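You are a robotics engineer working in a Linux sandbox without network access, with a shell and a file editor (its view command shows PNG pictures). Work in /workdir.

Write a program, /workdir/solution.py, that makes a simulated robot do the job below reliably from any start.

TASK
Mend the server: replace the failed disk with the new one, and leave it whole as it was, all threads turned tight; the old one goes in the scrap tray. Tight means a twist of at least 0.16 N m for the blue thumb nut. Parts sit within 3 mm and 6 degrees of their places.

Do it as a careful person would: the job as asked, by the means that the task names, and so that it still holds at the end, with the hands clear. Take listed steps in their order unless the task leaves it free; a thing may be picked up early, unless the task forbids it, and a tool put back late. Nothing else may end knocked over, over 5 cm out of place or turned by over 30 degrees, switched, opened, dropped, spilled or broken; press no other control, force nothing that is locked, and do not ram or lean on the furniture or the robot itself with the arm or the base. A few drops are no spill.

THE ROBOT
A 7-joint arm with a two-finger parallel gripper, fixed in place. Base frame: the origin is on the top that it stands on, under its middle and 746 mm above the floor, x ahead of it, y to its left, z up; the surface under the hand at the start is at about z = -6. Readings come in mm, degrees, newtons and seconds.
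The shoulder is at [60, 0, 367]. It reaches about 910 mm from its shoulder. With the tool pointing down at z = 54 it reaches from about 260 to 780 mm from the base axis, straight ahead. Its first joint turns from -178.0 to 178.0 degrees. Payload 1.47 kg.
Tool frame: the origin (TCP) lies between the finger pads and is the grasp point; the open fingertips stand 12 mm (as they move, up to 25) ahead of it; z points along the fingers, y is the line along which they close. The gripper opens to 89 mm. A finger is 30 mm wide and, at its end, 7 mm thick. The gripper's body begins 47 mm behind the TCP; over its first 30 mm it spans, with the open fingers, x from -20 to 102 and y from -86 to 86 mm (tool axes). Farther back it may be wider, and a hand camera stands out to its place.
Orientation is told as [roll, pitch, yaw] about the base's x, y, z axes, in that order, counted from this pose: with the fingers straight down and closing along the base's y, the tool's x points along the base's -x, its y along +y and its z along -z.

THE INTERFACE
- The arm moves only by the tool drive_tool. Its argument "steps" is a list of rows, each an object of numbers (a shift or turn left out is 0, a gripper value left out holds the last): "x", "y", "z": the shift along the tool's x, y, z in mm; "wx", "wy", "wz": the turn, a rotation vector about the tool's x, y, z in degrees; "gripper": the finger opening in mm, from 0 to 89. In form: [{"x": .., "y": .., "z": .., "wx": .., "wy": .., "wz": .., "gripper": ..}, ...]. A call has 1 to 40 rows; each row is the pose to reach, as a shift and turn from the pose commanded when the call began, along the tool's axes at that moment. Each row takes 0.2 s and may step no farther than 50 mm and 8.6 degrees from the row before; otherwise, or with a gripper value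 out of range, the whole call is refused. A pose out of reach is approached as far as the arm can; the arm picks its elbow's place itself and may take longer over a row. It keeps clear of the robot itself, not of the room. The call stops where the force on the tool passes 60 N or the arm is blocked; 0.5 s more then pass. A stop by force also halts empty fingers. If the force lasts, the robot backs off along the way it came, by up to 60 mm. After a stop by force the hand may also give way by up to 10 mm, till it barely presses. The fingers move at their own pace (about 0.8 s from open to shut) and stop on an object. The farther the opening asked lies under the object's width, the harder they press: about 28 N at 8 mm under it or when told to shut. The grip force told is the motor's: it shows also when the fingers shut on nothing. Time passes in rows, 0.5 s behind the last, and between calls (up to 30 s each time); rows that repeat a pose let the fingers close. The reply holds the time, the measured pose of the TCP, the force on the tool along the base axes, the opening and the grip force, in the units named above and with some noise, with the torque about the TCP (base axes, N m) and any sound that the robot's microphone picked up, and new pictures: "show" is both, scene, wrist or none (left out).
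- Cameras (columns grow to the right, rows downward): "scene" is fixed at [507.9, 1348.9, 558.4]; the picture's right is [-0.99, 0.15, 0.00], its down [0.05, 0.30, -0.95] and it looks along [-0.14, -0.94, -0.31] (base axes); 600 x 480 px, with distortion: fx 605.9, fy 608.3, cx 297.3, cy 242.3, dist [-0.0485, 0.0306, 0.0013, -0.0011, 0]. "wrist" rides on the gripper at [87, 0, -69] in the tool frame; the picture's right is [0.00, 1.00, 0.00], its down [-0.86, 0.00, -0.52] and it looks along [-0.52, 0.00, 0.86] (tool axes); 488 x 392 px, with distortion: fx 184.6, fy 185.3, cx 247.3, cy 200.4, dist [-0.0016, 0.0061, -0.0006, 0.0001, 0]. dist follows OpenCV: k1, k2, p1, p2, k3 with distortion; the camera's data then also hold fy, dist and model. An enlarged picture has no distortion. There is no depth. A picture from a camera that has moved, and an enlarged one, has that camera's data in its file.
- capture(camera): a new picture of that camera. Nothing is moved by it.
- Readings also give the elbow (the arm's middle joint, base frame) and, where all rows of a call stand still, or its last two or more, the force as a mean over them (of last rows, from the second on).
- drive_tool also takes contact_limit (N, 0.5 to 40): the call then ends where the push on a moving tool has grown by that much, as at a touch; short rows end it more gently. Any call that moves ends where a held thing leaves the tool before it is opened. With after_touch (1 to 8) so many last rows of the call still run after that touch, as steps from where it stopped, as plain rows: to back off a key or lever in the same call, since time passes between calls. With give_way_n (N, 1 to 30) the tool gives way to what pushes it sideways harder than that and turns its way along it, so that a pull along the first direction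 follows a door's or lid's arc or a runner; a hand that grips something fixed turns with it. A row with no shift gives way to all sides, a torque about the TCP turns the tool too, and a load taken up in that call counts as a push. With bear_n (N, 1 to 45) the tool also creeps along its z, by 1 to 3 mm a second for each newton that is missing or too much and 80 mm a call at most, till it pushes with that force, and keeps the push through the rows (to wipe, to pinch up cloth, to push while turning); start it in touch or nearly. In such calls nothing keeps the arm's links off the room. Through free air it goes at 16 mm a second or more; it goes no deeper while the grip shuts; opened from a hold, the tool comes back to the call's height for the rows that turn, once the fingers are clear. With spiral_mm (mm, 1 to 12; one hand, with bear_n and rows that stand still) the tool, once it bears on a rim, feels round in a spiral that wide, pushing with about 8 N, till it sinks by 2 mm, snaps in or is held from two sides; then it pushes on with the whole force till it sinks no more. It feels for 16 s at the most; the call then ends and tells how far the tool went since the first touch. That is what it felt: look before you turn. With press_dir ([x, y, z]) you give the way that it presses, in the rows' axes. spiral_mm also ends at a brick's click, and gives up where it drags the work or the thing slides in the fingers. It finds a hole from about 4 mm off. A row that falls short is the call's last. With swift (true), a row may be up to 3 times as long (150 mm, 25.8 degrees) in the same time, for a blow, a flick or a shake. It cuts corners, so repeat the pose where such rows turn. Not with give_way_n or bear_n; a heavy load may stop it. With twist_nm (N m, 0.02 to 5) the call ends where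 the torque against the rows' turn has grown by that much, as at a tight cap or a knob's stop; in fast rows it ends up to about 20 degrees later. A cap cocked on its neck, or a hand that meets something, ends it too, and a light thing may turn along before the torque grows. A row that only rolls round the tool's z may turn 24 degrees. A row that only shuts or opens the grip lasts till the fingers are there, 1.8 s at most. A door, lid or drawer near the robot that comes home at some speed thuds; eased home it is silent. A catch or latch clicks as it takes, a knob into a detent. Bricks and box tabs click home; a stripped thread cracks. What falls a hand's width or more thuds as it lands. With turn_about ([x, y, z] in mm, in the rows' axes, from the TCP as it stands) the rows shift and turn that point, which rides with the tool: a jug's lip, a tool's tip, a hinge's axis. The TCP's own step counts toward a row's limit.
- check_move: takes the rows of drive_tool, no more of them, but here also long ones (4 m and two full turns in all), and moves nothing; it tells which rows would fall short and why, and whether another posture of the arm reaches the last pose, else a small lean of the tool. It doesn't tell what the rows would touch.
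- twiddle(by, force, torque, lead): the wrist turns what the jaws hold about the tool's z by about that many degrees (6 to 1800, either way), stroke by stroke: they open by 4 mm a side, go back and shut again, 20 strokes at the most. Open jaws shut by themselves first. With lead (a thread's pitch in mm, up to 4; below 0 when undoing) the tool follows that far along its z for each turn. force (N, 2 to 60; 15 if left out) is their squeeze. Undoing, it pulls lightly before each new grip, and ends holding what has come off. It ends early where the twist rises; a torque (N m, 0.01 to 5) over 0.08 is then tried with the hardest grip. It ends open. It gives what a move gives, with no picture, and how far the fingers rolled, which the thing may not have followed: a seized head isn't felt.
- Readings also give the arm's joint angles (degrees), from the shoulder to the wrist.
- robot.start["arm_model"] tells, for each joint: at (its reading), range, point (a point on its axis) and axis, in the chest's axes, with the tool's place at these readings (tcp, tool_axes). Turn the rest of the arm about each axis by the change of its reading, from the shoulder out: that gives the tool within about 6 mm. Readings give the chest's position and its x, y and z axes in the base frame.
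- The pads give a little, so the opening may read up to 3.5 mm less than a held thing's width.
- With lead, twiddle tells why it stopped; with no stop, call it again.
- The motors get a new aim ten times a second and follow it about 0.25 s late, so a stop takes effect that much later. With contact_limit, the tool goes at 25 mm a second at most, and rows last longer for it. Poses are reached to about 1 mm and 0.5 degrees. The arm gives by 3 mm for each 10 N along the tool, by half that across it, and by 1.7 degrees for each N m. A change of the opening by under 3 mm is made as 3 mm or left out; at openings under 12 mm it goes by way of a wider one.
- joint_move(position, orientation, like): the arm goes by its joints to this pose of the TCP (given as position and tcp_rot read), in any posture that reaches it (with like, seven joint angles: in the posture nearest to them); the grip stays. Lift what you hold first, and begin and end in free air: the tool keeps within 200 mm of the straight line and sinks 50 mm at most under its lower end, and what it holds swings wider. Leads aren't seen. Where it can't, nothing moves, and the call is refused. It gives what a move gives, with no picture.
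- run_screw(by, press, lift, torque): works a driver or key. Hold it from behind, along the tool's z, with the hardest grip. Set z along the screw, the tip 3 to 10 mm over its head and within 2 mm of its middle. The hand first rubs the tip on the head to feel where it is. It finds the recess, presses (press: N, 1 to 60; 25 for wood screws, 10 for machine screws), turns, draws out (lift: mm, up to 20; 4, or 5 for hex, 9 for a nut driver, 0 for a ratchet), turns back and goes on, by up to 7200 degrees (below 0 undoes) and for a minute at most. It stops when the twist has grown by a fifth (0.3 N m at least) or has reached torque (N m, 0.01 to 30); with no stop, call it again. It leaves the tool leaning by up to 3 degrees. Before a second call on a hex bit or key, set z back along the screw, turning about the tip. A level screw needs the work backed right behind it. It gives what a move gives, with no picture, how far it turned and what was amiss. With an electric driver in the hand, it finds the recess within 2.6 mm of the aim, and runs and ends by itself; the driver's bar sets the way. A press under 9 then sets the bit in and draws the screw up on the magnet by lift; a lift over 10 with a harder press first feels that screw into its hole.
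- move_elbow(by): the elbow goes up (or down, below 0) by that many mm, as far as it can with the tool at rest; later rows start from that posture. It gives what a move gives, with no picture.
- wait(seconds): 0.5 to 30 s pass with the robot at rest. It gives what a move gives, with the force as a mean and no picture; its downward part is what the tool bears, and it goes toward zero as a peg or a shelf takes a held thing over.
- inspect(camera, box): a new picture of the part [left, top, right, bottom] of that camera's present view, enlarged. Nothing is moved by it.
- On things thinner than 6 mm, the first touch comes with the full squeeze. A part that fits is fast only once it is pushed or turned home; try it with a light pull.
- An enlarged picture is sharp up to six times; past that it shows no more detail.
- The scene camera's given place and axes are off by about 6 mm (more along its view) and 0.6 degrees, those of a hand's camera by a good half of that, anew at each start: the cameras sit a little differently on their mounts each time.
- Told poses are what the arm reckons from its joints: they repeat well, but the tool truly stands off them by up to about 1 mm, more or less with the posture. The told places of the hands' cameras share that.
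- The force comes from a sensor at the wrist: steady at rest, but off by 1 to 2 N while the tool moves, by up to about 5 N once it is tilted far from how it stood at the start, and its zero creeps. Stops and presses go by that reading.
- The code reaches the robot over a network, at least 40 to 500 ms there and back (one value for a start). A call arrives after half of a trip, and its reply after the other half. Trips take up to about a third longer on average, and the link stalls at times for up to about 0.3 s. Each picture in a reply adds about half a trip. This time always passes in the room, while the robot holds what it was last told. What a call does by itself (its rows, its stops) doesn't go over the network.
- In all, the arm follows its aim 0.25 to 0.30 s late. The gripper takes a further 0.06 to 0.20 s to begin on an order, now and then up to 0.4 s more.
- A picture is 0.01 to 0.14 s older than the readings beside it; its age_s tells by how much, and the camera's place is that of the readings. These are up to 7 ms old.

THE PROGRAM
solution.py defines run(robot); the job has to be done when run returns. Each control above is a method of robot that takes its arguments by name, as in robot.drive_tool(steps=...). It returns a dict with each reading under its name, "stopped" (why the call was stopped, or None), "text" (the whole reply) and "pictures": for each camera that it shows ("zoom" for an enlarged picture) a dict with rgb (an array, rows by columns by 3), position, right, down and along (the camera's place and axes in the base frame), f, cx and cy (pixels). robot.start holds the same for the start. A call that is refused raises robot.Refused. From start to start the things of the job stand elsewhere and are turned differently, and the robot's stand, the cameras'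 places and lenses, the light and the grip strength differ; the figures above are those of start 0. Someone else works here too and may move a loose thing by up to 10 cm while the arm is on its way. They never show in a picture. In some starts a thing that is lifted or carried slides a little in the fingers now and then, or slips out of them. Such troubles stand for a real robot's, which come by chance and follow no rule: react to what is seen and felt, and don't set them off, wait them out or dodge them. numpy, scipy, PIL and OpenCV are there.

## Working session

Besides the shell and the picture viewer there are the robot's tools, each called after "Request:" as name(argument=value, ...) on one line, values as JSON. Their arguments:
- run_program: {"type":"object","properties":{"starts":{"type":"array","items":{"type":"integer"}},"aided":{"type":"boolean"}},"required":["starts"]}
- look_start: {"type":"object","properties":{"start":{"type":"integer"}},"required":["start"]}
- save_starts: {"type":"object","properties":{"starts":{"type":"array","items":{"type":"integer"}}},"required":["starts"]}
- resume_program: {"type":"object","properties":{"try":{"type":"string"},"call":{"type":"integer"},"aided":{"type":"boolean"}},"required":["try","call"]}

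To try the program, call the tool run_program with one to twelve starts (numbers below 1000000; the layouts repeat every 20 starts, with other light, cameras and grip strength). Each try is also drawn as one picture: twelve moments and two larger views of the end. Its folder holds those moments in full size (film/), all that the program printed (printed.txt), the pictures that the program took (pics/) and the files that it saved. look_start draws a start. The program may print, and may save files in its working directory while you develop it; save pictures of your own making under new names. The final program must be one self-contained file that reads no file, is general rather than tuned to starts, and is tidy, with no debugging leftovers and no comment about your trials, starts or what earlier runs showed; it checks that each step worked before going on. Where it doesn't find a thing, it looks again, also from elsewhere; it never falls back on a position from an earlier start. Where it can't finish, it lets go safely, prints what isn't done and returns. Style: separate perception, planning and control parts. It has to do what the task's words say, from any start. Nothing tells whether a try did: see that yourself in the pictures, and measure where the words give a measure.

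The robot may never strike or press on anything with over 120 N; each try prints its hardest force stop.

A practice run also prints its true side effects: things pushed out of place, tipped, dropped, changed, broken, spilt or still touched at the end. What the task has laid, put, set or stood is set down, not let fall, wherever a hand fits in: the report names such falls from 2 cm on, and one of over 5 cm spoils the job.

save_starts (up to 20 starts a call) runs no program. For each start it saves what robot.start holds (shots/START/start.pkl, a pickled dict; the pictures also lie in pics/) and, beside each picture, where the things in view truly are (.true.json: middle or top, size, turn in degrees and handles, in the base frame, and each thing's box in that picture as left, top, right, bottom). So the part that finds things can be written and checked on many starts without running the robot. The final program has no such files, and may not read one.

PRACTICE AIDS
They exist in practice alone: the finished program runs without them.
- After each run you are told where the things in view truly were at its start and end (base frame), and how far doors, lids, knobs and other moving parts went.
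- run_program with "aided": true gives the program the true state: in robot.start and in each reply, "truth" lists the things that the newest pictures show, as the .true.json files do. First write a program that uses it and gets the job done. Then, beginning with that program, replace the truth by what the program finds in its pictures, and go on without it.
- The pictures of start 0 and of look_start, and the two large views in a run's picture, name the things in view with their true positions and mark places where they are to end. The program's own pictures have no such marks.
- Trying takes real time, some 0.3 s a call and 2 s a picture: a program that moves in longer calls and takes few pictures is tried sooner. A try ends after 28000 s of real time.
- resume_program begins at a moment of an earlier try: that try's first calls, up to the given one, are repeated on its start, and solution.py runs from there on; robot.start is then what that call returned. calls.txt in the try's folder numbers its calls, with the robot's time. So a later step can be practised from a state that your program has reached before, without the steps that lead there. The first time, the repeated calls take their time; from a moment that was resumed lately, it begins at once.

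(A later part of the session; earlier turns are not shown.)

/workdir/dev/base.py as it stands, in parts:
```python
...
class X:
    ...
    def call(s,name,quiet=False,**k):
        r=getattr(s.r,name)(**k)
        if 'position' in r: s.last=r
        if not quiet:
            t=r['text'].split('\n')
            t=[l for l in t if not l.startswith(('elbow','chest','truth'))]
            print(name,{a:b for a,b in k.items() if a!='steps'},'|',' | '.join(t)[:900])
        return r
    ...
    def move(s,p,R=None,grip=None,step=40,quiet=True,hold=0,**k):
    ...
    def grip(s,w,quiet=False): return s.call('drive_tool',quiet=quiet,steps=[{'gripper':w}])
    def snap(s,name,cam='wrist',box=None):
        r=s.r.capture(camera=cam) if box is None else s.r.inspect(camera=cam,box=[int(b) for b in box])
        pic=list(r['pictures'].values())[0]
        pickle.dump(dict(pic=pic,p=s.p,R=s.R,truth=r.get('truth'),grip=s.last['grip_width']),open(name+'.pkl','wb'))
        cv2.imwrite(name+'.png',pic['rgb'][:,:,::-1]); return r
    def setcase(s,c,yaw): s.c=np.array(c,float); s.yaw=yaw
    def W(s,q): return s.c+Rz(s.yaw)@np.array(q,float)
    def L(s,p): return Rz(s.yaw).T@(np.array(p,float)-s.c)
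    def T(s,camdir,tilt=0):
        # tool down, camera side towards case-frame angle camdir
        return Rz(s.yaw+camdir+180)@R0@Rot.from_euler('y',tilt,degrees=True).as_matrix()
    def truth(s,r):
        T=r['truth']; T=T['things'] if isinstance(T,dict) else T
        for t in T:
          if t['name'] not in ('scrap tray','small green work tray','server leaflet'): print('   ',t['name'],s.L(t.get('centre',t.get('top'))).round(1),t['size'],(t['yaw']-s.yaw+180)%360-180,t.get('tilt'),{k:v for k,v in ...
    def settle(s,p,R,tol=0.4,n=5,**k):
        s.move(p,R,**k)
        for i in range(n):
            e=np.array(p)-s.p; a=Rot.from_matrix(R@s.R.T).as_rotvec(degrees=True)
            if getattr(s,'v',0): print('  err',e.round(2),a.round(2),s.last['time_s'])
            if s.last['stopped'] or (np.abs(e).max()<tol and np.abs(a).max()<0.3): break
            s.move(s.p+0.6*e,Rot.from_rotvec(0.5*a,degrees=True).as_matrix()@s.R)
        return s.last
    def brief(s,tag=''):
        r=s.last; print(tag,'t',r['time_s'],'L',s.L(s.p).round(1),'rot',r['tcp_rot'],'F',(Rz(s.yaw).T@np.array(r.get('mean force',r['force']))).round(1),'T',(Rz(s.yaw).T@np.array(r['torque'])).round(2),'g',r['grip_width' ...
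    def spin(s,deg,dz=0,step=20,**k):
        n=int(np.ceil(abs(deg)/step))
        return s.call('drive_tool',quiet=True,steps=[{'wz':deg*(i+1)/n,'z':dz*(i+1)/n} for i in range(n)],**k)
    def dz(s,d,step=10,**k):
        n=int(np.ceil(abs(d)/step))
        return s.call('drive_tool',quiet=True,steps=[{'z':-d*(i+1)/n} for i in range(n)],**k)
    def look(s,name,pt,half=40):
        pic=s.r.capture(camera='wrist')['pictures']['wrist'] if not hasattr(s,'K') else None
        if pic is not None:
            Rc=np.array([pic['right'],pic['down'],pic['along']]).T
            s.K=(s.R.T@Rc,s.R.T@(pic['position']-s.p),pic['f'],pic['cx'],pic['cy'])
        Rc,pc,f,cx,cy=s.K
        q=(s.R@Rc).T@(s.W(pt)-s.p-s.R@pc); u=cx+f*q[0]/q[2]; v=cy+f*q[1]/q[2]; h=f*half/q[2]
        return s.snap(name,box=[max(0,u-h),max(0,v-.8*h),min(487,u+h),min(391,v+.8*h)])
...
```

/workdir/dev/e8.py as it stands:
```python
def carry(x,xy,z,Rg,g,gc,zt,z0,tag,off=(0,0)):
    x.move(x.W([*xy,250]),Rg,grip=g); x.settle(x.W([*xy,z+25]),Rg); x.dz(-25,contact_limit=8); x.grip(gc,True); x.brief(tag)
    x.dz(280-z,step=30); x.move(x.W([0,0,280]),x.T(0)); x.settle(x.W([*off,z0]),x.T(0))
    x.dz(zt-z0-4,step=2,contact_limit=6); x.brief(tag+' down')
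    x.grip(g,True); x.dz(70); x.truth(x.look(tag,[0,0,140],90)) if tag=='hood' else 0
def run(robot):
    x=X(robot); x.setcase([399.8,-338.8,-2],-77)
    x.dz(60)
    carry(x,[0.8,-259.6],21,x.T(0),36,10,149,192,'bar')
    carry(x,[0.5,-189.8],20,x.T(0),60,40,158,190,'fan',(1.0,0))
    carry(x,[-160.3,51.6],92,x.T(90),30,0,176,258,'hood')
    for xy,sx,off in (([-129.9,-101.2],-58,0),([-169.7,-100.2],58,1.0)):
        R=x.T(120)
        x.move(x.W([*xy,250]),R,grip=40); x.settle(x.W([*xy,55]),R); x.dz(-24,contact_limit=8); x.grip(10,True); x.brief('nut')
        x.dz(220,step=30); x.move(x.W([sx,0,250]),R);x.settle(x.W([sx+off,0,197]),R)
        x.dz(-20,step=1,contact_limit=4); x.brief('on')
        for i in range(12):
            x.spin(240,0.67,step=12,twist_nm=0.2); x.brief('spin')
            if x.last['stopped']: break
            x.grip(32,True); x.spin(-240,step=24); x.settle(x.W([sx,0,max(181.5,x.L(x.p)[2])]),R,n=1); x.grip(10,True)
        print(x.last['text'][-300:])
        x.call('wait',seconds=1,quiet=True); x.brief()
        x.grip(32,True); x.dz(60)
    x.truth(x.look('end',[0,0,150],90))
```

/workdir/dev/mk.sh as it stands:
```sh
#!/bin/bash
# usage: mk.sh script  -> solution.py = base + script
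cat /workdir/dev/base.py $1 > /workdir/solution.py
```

Request:
resume_program(try="runs/010_start1", call=395, aided=true)

```text
start 1: the program crashed; ended at 579 s after 39 calls; force stops 0; side effects: none; picture: runs/011_start1/film.png
truly, at the start (base frame, mm): silver hood middle [400.0, -339.0, 122.0], turned -77.0 degrees; new disk middle [415.0, -489.0, 52.0], turned -77.0 degrees; blue thumb nut middle [386.0, -282.0, 153.0], turned -77.0 degrees; blue thumb nut middle [413.0, -395.0, 153.0], turned -77.0 degrees; scrap tray top [449.0, -589.0, 2.0], turned -77.0 degrees; server leaflet middle [668.0, -217.0, 124.0], turned -81.0 degrees; server case middle [400.0, -339.0, 78.0], turned -77.0 degrees; small green work tray middle [409.0, -337.0, 9.0], turned -77.0 degrees
truly, at the end (base frame, mm): yellow clamp bar middle [400.0, -339.0, 125.0], turned -77.0 degrees; twin fan deck middle [400.0, -340.0, 137.0], turned -77.0 degrees; silver hood middle [410.0, -167.0, 38.0], turned 13.0 degrees; good disk middle [392.0, -304.0, 66.0], turned -77.0 degrees; good disk middle [397.0, -327.0, 66.0], turned -77.0 degrees; new disk middle [403.0, -351.0, 66.0], turned -77.0 degrees; good disk middle [408.0, -374.0, 66.0], turned -77.0 degrees; blue thumb nut middle [272.0, -235.0, 5.0], turned 106.0 degrees; blue thumb nut middle [264.0, -196.0, 5.0], turned -148.0 degrees; failed disk middle [445.0, -589.0, 5.0], turned 14.0 degrees; scrap tray top [432.0, -592.0, 2.0], turned -78.0 degrees; server case middle [400.0, -339.0, 78.0], turned -77.0 degrees; small green work tray middle [410.0, -337.0, 9.0], turned -77.0 degrees; server leaflet middle [668.0, -217.0, 124.0], turned -81.0 degrees; scrap tray middle [432.0, -592.0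, 13.0], turned -78.0 degrees
bar t 524.6 L [   0.5 -259.5   21.5] rot [-0.4, 0.0, 103.0] F [-0.3  0.3  0.7] T [-0.04  0.04 -0.01] g 24.0 27.5 j7 9.0  []
bar down t 535.9 L [  0.7  -0.3 152.4] rot [0.2, 0.0, 103.0] F [-0.2  0.4  1. ] T [-0.05 -0.03  0.  ] g 24.0 27.9 j7 44.1 stopped in row 24: the force on the tool []
fan t 547.0 L [   0.6 -189.5   20.3] rot [0.2, 0.0, 103.0] F [-0.2  0.3  0.6] T [ 0.03 -0.18  0.01] g 48.0 27.4 j7 26.4  []
fan down t 560.7 L [  1.5  -0.1 158.3] rot [0.0, 0.0, 102.9] F [-0.5  0.4  0.6] T [-0.07 -0.08  0.  ] g 48.0 27.4 j7 44.2 stopped in row 18: the force on the tool []
hood t 573.0 L [-160.7   51.6   91.8] rot [0.2, -0.3, -167.2] F [-0.2  0.3  0.4] T [-0.31 -0.06 -0.01] g 14.0 28.0 j7 -16.8  []
Traceback (most recent call last):
  File "solution.py", line 98, in run
    carry(x,[-160.3,51.6],92,x.T(90),30,0,176,258,'hood')
    ~~~~~^^^^^^^^^^^^^^^^^^^^^^^^^^^^^^^^^^^^^^^^^^^^^^^^
  File "solution.py", line 91, in carry
    x.dz(zt-z0-4,step=2,contact_limit=6); x.brief(tag+' down')
    ~~~~^^^^^^^^^^^^^^^^^^^^^^^^^^^^^^^^
  File "solution.py", line 71, in dz
    return s.call('drive_tool',quiet=True,steps=[{'z':-d*(i+1)/n} for i in range(n)],**k)
           ~~~~~~^^^^^^^^^^^^^^^^^^^^^^^^^^^^^^^^^^^^^^^^^^^^^^^^^^^^^^^^^^^^^^^^^^^^^^^^
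  File "solution.py", line 11, in call
    r=getattr(s.r,name)(**k)
Refused: the rows must be a list of 1 to 40 entries
```

```bash
cd /workdir; cd runs/011_start1; grep -v '^    ' printed.txt | cut -c1-160 | head -24
```

```text
bar t 524.6 L [   0.5 -259.5   21.5] rot [-0.4, 0.0, 103.0] F [-0.3  0.3  0.7] T [-0.04  0.04 -0.01] g 24.0 27.5 j7 9.0  []
bar down t 535.9 L [  0.7  -0.3 152.4] rot [0.2, 0.0, 103.0] F [-0.2  0.4  1. ] T [-0.05 -0.03  0.  ] g 24.0 27.9 j7 44.1 stopped in row 24: the force on the to
fan t 547.0 L [   0.6 -189.5   20.3] rot [0.2, 0.0, 103.0] F [-0.2  0.3  0.6] T [ 0.03 -0.18  0.01] g 48.0 27.4 j7 26.4  []
fan down t 560.7 L [  1.5  -0.1 158.3] rot [0.0, 0.0, 102.9] F [-0.5  0.4  0.6] T [-0.07 -0.08  0.  ] g 48.0 27.4 j7 44.2 stopped in row 18: the force on the to
hood t 573.0 L [-160.7   51.6   91.8] rot [0.2, -0.3, -167.2] F [-0.2  0.3  0.4] T [-0.31 -0.06 -0.01] g 14.0 28.0 j7 -16.8  []
Traceback (most recent call last):
  File "solution.py", line 98, in run
  File "solution.py", line 91, in carry
  File "solution.py", line 71, in dz
  File "solution.py", line 11, in call
Refused: the rows must be a list of 1 to 40 entries
```

```bash
cd /workdir; tail -12 runs/011_start1/calls.txt; ls runs/011_start1/film runs/011_start1
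```

```text
422 560.7 s drive_tool
423 561.9 s drive_tool
424 564.7 s drive_tool
425 567.8 s drive_tool
426 569.3 s drive_tool
427 570.1 s drive_tool
428 571.7 s drive_tool
429 573.0 s drive_tool
430 574.3 s drive_tool
431 577.4 s drive_tool
432 578.2 s drive_tool
433 579.1 s drive_tool
runs/011_start1:
calls.txt
film
film.png
pics
printed.txt
solution.py

runs/011_start1/film:
00_442s.png
01_442s.png
02_470s.png
03_470s.png
04_495s.png
05_495s.png
06_522s.png
07_522s.png
08_550s.png
09_550s.png
10_579s.png
11_579s.png
```

View /workdir/runs/011_start1/film.png

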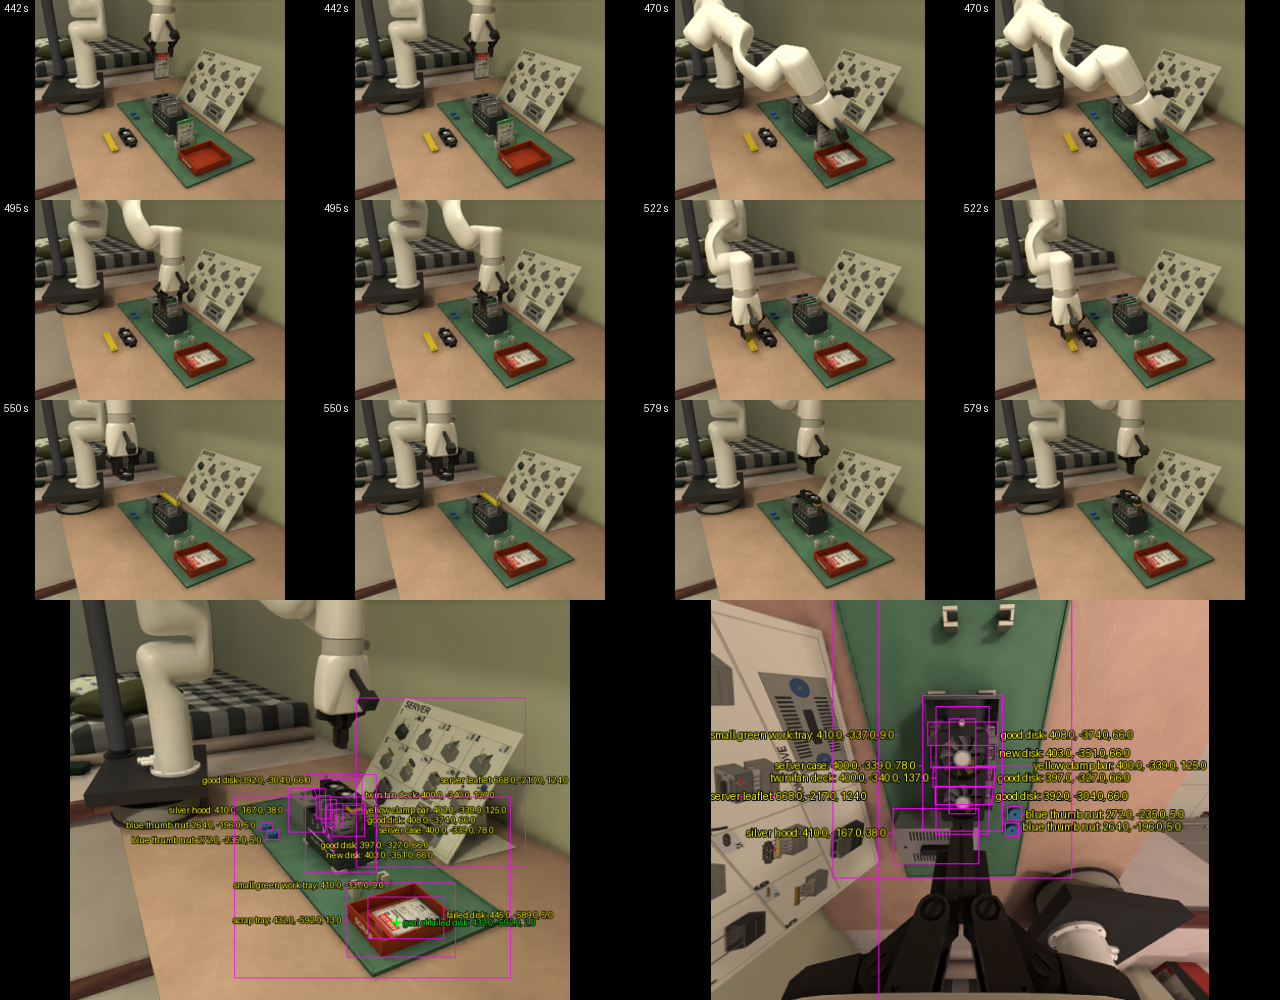

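```bash
cd /workdir; python3 - <<'E'
s=open('dev/base.py').read()
s=s.replace("        n=int(np.ceil(abs(d)/step))\n","        n=min(40,int(np.ceil(abs(d)/step)))\n")
open('dev/base.py','w').write(s)
s=open('dev/e8.py').read()
a=s.index("    x.dz(60)\n    carry"); b=s.index("    for xy,sx,off")
s=s[:a]+'''    x.look('h0',[-160,51,70],70)
    x.dz(188,step=30); x.brief('lift'); print(x.last['text'][-250:])
    x.truth(x.look('h1',[-160,51,70],90))
    if x.last['grip_width']<8:
        x.grip(40,True); carry(x,[-165,48.5],92,x.T(90),40,0,176,258,'hood')
'''+s[b:]
open('dev/e9.py','w').write(s)
E
dev/mk.sh dev/e9.py
```

```text
(no output)
```

Request:
resume_program(try="runs/011_start1", call=429, aided=true)

```text
start 1: the program ran to its end; ended at 887 s after 176 calls; force stops 0; side effects: none; picture: runs/012_start1/film.png
truly, at the start (base frame, mm): silver hood middle [400.0, -339.0, 122.0], turned -77.0 degrees; new disk middle [415.0, -489.0, 52.0], turned -77.0 degrees; blue thumb nut middle [386.0, -282.0, 153.0], turned -77.0 degrees; blue thumb nut middle [413.0, -395.0, 153.0], turned -77.0 degrees; scrap tray top [449.0, -589.0, 2.0], turned -77.0 degrees; server leaflet middle [668.0, -217.0, 124.0], turned -81.0 degrees; server case middle [400.0, -339.0, 78.0], turned -77.0 degrees; small green work tray middle [409.0, -337.0, 9.0], turned -77.0 degrees
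truly, at the end (base frame, mm): yellow clamp bar middle [400.0, -340.0, 125.0], turned -77.0 degrees; twin fan deck middle [400.0, -339.0, 137.0], turned -77.0 degrees; silver hood middle [376.0, -180.0, 38.0], turned 18.0 degrees; good disk middle [392.0, -304.0, 66.0], turned -77.0 degrees; good disk middle [397.0, -327.0, 66.0], turned -77.0 degrees; new disk middle [403.0, -351.0, 66.0], turned -77.0 degrees; good disk middle [408.0, -374.0, 66.0], turned -77.0 degrees; blue thumb nut middle [387.0, -282.0, 154.0], turned 101.0 degrees; blue thumb nut middle [413.0, -396.0, 152.0], turned -160.0 degrees; failed disk middle [445.0, -589.0, 5.0], turned 13.0 degrees; scrap tray top [432.0, -592.0, 2.0], turned -78.0 degrees; server case middle [400.0, -339.0, 78.0], turned -77.0 degrees; small green work tray middle [410.0, -336.0, 9.0], turned -77.0 degrees; scrap tray middle [432.0, -592.0, 13.0], turned -78.0 degrees; server leaflet middle [668.0, -217.0, 124.0], turned -81.0 degrees
 0.1, -17.4] F [ 0.5 -2.7  0. ] T [ 0.   -0.03  0.01] g 23.2 28.1 j7 117.5  []
spin t 796.5 L [ 58.3  -0.4 180.8] rot [0.4, 0.0, -16.7] F [ 0.2 -0.9  0.1] T [ 0.02 -0.   -0.03] g 24.8 27.8 j7 116.7  []
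spin t 807.7 L [ 58.3  -0.6 180.8] rot [0.0, -0.1, -17.2] F [ 2.8 -1.1  0. ] T [-0.12 -0.22  0.02] g 24.8 27.9 j7 117.2  []
spin t 818.0 L [ 57.5  -1.5 181.1] rot [-0.2, -0.1, -17.5] F [-0.6 -2.8  1.9] T [-0.05 -0.08  0.01] g 23.2 28.1 j7 117.7  []
spin t 829.3 L [ 58.1  -0.2 181.1] rot [0.0, 0.2, -17.5] F [ 1.8 -2.6  0.1] T [ 0.02 -0.05  0.01] g 24.8 28.1 j7 118.1  []
spin t 840.4 L [ 58.6   0.4 181.8] rot [-0.1, -0.3, -17.1] F [0.5 2.2 1.9] T [-0.13 -0.27 -0.01] g 24.8 28.4 j7 117.4  []
spin t 851.5 L [ 58.3  -0.5 181.3] rot [0.1, 0.0, -17.4] F [-1.6 -3.   3. ] T [-0.04 -0.08  0.01] g 23.2 27.6 j7 118.1  []
spin t 863.1 L [ 58.2  -0.2 181.7] rot [-0.2, -0.1, -17.1] F [ 2.4 -1.1  1.5] T [-0.02 -0.01  0.01] g 24.8 27.8 j7 118.4  []
spin t 875.0 L [ 58.2  -0.6 181.3] rot [0.0, -0.2, -17.5] F [-1.6 -0.2  2.6] T [-0.01 -0.06 -0.01] g 24.8 27.7 j7 118.7  []
0.06, 0.0, -0.02]
grip_width: 23.2
finger_force: 27.7
joint angles: [-28.8, 23.7, -20.8, 113.5, 11.7, 44.6, -99.4]
elbow: [194.0, -94.9, 614.9]
joints allow a turn about the tool's z of: [300.0, -80.0]
chest position: [0.0, -0.3, 367.0]
chest axes: [[1.0, 0.0, 0.0], [0.0, 1.0, 0.0], [0.0, 0.0, 1.0]]
 t 883.8 L [ 58.5  -0.6 181. ] rot [0.1, 0.0, -137.0] F [ 0.4 -2.2  0.2] T [-0.03 -0.09 -0.02] g 23.2 28.5 j7 -99.4  []
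    yellow clamp bar [  1.2  -0.1 127. ] [134.0, 24.0, 10.0] 0.0 0 {'foot_top_z': [120.0, 130.0]}
    twin fan deck [  0.2   0.1 139. ] [134.0, 48.0, 14.0] 0.0 0 {'foot_top_z': [130.0, 144.0]}
    silver hood [-160.1   12.5   40. ] [148.0, 86.0, 81.0] 95.0 0 {'foot_top_z': [-2.0, 78.0]}
    good disk [-35.7   0.2  68. ] [7.0, 70.0, 108.0] 0.0 0 {'foot_top_z': [12.0, 120.0]}
    good disk [-12.1  -0.1  68. ] [7.0, 70.0, 108.0] 0.0 0 {'foot_top_z': [12.0, 120.0]}
    new disk [12.6  0.4 68. ] [7.0, 70.0, 108.0] 0.0 0 {'foot_top_z': [12.0, 120.0]}
    good disk [36.1  0.1 68. ] [7.0, 70.0, 108.0] 0.0 0 {'foot_top_z': [12.0, 120.0]}
    blue thumb nut [-58.2   0.3 156. ] [25.0, 25.0, 14.0] 178.0 0 {'foot_top_z': [147.0, 161.0]}
    blue thumb nut [ 58.7  -0.  154. ] [25.0, 25.0, 14.0] -83.0 0 {'foot_top_z': [145.0, 159.0]}
    failed disk [254.  -12.2   7. ] [7.0, 70.0, 108.0] 90.0 90 {'foot_top_z': [2.0, 9.0]}
    server case [ 0.2  0.1 80. ] [148.0, 86.0, 160.0] 0.0 0 {'foot_top_z': [-2.0, 158.0]}
```

```bash
cd /workdir; cd runs/012_start1; grep -v '^    [gynts]' printed.txt | cut -c1-200 | head -42
```

```text
lift t 573.5 L [-160.4   51.5  281.3] rot [0.0, 0.0, -167.1] F [-0.1  0.2 -2.2] T [-0.05 -0.02 -0.01] g 14.0 28.1 j7 -49.4  []
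28.1
joint angles: [-72.0, -15.9, 44.4, 137.0, 13.4, 55.3, -49.4]
elbow: [80.8, 52.9, 658.7]
joints allow a turn about the tool's z of: [260.0, -130.0]
chest position: [0.0, -0.3, 367.0]
chest axes: [[1.0, 0.0, 0.0], [0.0, 1.0, 0.0], [0.0, 0.0, 1.0]]
    blue thumb nut [-129.9 -101.2    7. ] [25.0, 25.0, 14.0] -177.0 0 {'foot_top_z': [-2.0, 12.0]}
    blue thumb nut [-169.7 -100.2    7. ] [25.0, 25.0, 14.0] -71.0 0 {'foot_top_z': [-2.0, 12.0]}
    failed disk [254.  -12.2   7. ] [7.0, 70.0, 108.0] 87.0 90 {'foot_top_z': [2.0, 9.0]}
nut t 582.3 L [-127.  -101.    33.6] rot [0.4, -0.1, -137.1] F [ 1.9 -0.1  5.6] T [-0.06 -0.1   0.  ] g 23.5 28.7 j7 -67.5  []
on t 593.1 L [-57.9   0.3 193.8] rot [0.2, -0.1, -136.9] F [-0.4  0.3  0.6] T [-0.06 -0.04  0.  ] g 23.5 27.4 j7 -79.5 stopped in row 7: the force on the tool  []
spin t 597.8 L [-57.3  -0.1 193.2] rot [-0.2, -0.2, -17.0] F [0.4 0.5 1.5] T [-0.09 -0.1   0.  ] g 23.5 28.1 j7 157.4  []
spin t 609.0 L [-57.4  -0.1 192.6] rot [-0.2, 0.0, -17.2] F [-0.3  0.3  0.1] T [-0.05 -0.05  0.  ] g 9.2 0.2 j7 157.1  []
spin t 619.5 L [-58.   -0.4 192.1] rot [0.1, -0.2, -17.2] F [-0.4  0.4  0. ] T [-0.07 -0.07 -0.01] g 10.0 0.0 j7 156.9  []
spin t 630.0 L [-58.1   0.3 191.7] rot [0.0, 0.1, -17.7] F [-0.5 -0.2  2.7] T [-0.05 -0.04  0.01] g 10.0 0.0 j7 158.0  []
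spin t 641.3 L [-57.9  -0.8 191.4] rot [-0.1, 0.0, -16.9] F [-0.3  0.4  3.6] T [-0.02 -0.01  0.01] g 10.0 0.0 j7 157.3  []
spin t 652.6 L [-58.1   0.1 190.7] rot [0.0, 0.1, -17.2] F [-0.5  0.1  3.3] T [-0.04 -0.03  0.02] g 10.0 0.0 j7 157.6  []
spin t 663.9 L [-57.8  -0.  190.2] rot [-0.1, 0.2, -17.4] F [-0.5 -1.1  3.1] T [-0.01 -0.04  0.02] g 10.0 0.0 j7 158.1  []
spin t 674.4 L [-57.7  -0.2 189.5] rot [0.0, 0.1, -17.4] F [-1.8 -0.6  5.2] T [-0.07 -0.03 -0.01] g 9.5 0.1 j7 157.0  []
spin t 686.1 L [-57.1  -0.2 189.1] rot [0.0, -0.2, -16.9] F [-0.5 -1.1  4.8] T [-0.08 -0.04  0.01] g 10.0 0.1 j7 155.7  []
spin t 697.8 L [-58.   -0.1 188.6] rot [-0.2, 0.2, -17.0] F [-0.7 -1.6  4.8] T [-0.03 -0.    0.01] g 10.0 0.1 j7 156.1  []
spin t 709.7 L [-58.1  -0.3 188.1] rot [-0.1, 0.3, -16.9] F [-0.6 -2.1  4.5] T [-0.01 -0.02  0.01] g 9.5 0.1 j7 155.8  []
spin t 719.4 L [-56.9   0.4 188. ] rot [0.1, -0.1, 128.4] F [-0.1 -0.2  1. ] T [-0.03 -0.07 -0.01] g 9.5 0.1 j7 10.7 stopped in row 10: the held thing left t []
5.4, 0.2, 38.6, 10.7]
elbow: [124.1, -53.8, 653.1]
joints allow a turn about the tool's z of: [160.0, -190.0]
chest position: [0.0, -0.3, 367.0]
chest axes: [[1.0, 0.0, 0.0], [0.0, 1.0, 0.0], [0.0, 0.0, 1.0]]
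stopped in row 10: the held thing left the tool; the commanded pose is now the measured one
 t 720.9 L [-56.8   0.5 188. ] rot [0.1, 0.0, 128.4] F [-0.4 -0.1  0.5] T [ 0.   -0.07  0.  ] g 9.5 0.0 j7 10.7  []
nut t 733.1 L [-170.   -99.7   30.6] rot [0.1, -0.2, -137.1] F [-0.3  0.2  0.2] T [-0.04 -0.04  0.  ] g 23.5 27.8 j7 -106.0  []
on t 747.5 L [ 58.5   0.4 178.1] rot [-0.2, 0.1, -136.6] F [-1.1  0.9  0.4] T [-0.08 -0.09  0.  ] g 23.2 27.7 j7 -101.7 stopped in row 20: the force on the tool []
spin t 752.1 L [ 58.4   0.1 177.7] rot [0.1, -0.3, -16.9] F [-3.3  0.   0.3] T [-0.24 -0.25  0.02] g 23.2 28.5 j7 116.1  []
spin t 763.2 L [ 58.5   0.1 181.1] rot [0.3, -0.1, -17.3] F [ 1.4 -1.1  2.6] T [-0.03 -0.04  0.  ] g 24.8 28.1 j7 117.2  []
spin t 774.1 L [ 58.3  -0.  181. ] rot [0.1, -0.2, -17.1] F [0.  0.  0.2] T [-0.02 -0.03  0.01] g 24.8 27.9 j7 117.0  []
spin t 785.4 L [ 58.   -0.8 180.9] rot [-0.1, 0.1, -17.4] F [ 0.5 -2.7  0. ] T [ 0.   -0.03  0.01] g 23.2 28.1 j7 117.5  []
spin t 796.5 L [ 58.3  -0.4 180.8] rot [0.4, 0.0, -16.7] F [ 0.2 -0.9  0.1] T [ 0.02 -0.   -0.03] g 24.8 27.8 j7 116.7  []
spin t 807.7 L [ 58.3  -0.6 180.8] rot [0.0, -0.1, -17.2] F [ 2.8 -1.1  0. ] T [-0.12 -0.22  0.02] g 24.8 27.9 j7 117.2  []
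spin t 818.0 L [ 57.5  -1.5 181.1] rot [-0.2, -0.1, -17.5] F [-0.6 -2.8  1.9] T [-0.05 -0.08  0.01] g 23.2 28.1 j7 117.7  []
spin t 829.3 L [ 58.1  -0.2 181.1] rot [0.0, 0.2, -17.5] F [ 1.8 -2.6  0.1] T [ 0.02 -0.05  0.01] g 24.8 28.1 j7 118.1  []
spin t 840.4 L [ 58.6   0.4 181.8] rot [-0.1, -0.3, -17.1] F [0.5 2.2 1.9] T [-0.13 -0.27 -0.01] g 24.8 28.4 j7 117.4  []
```

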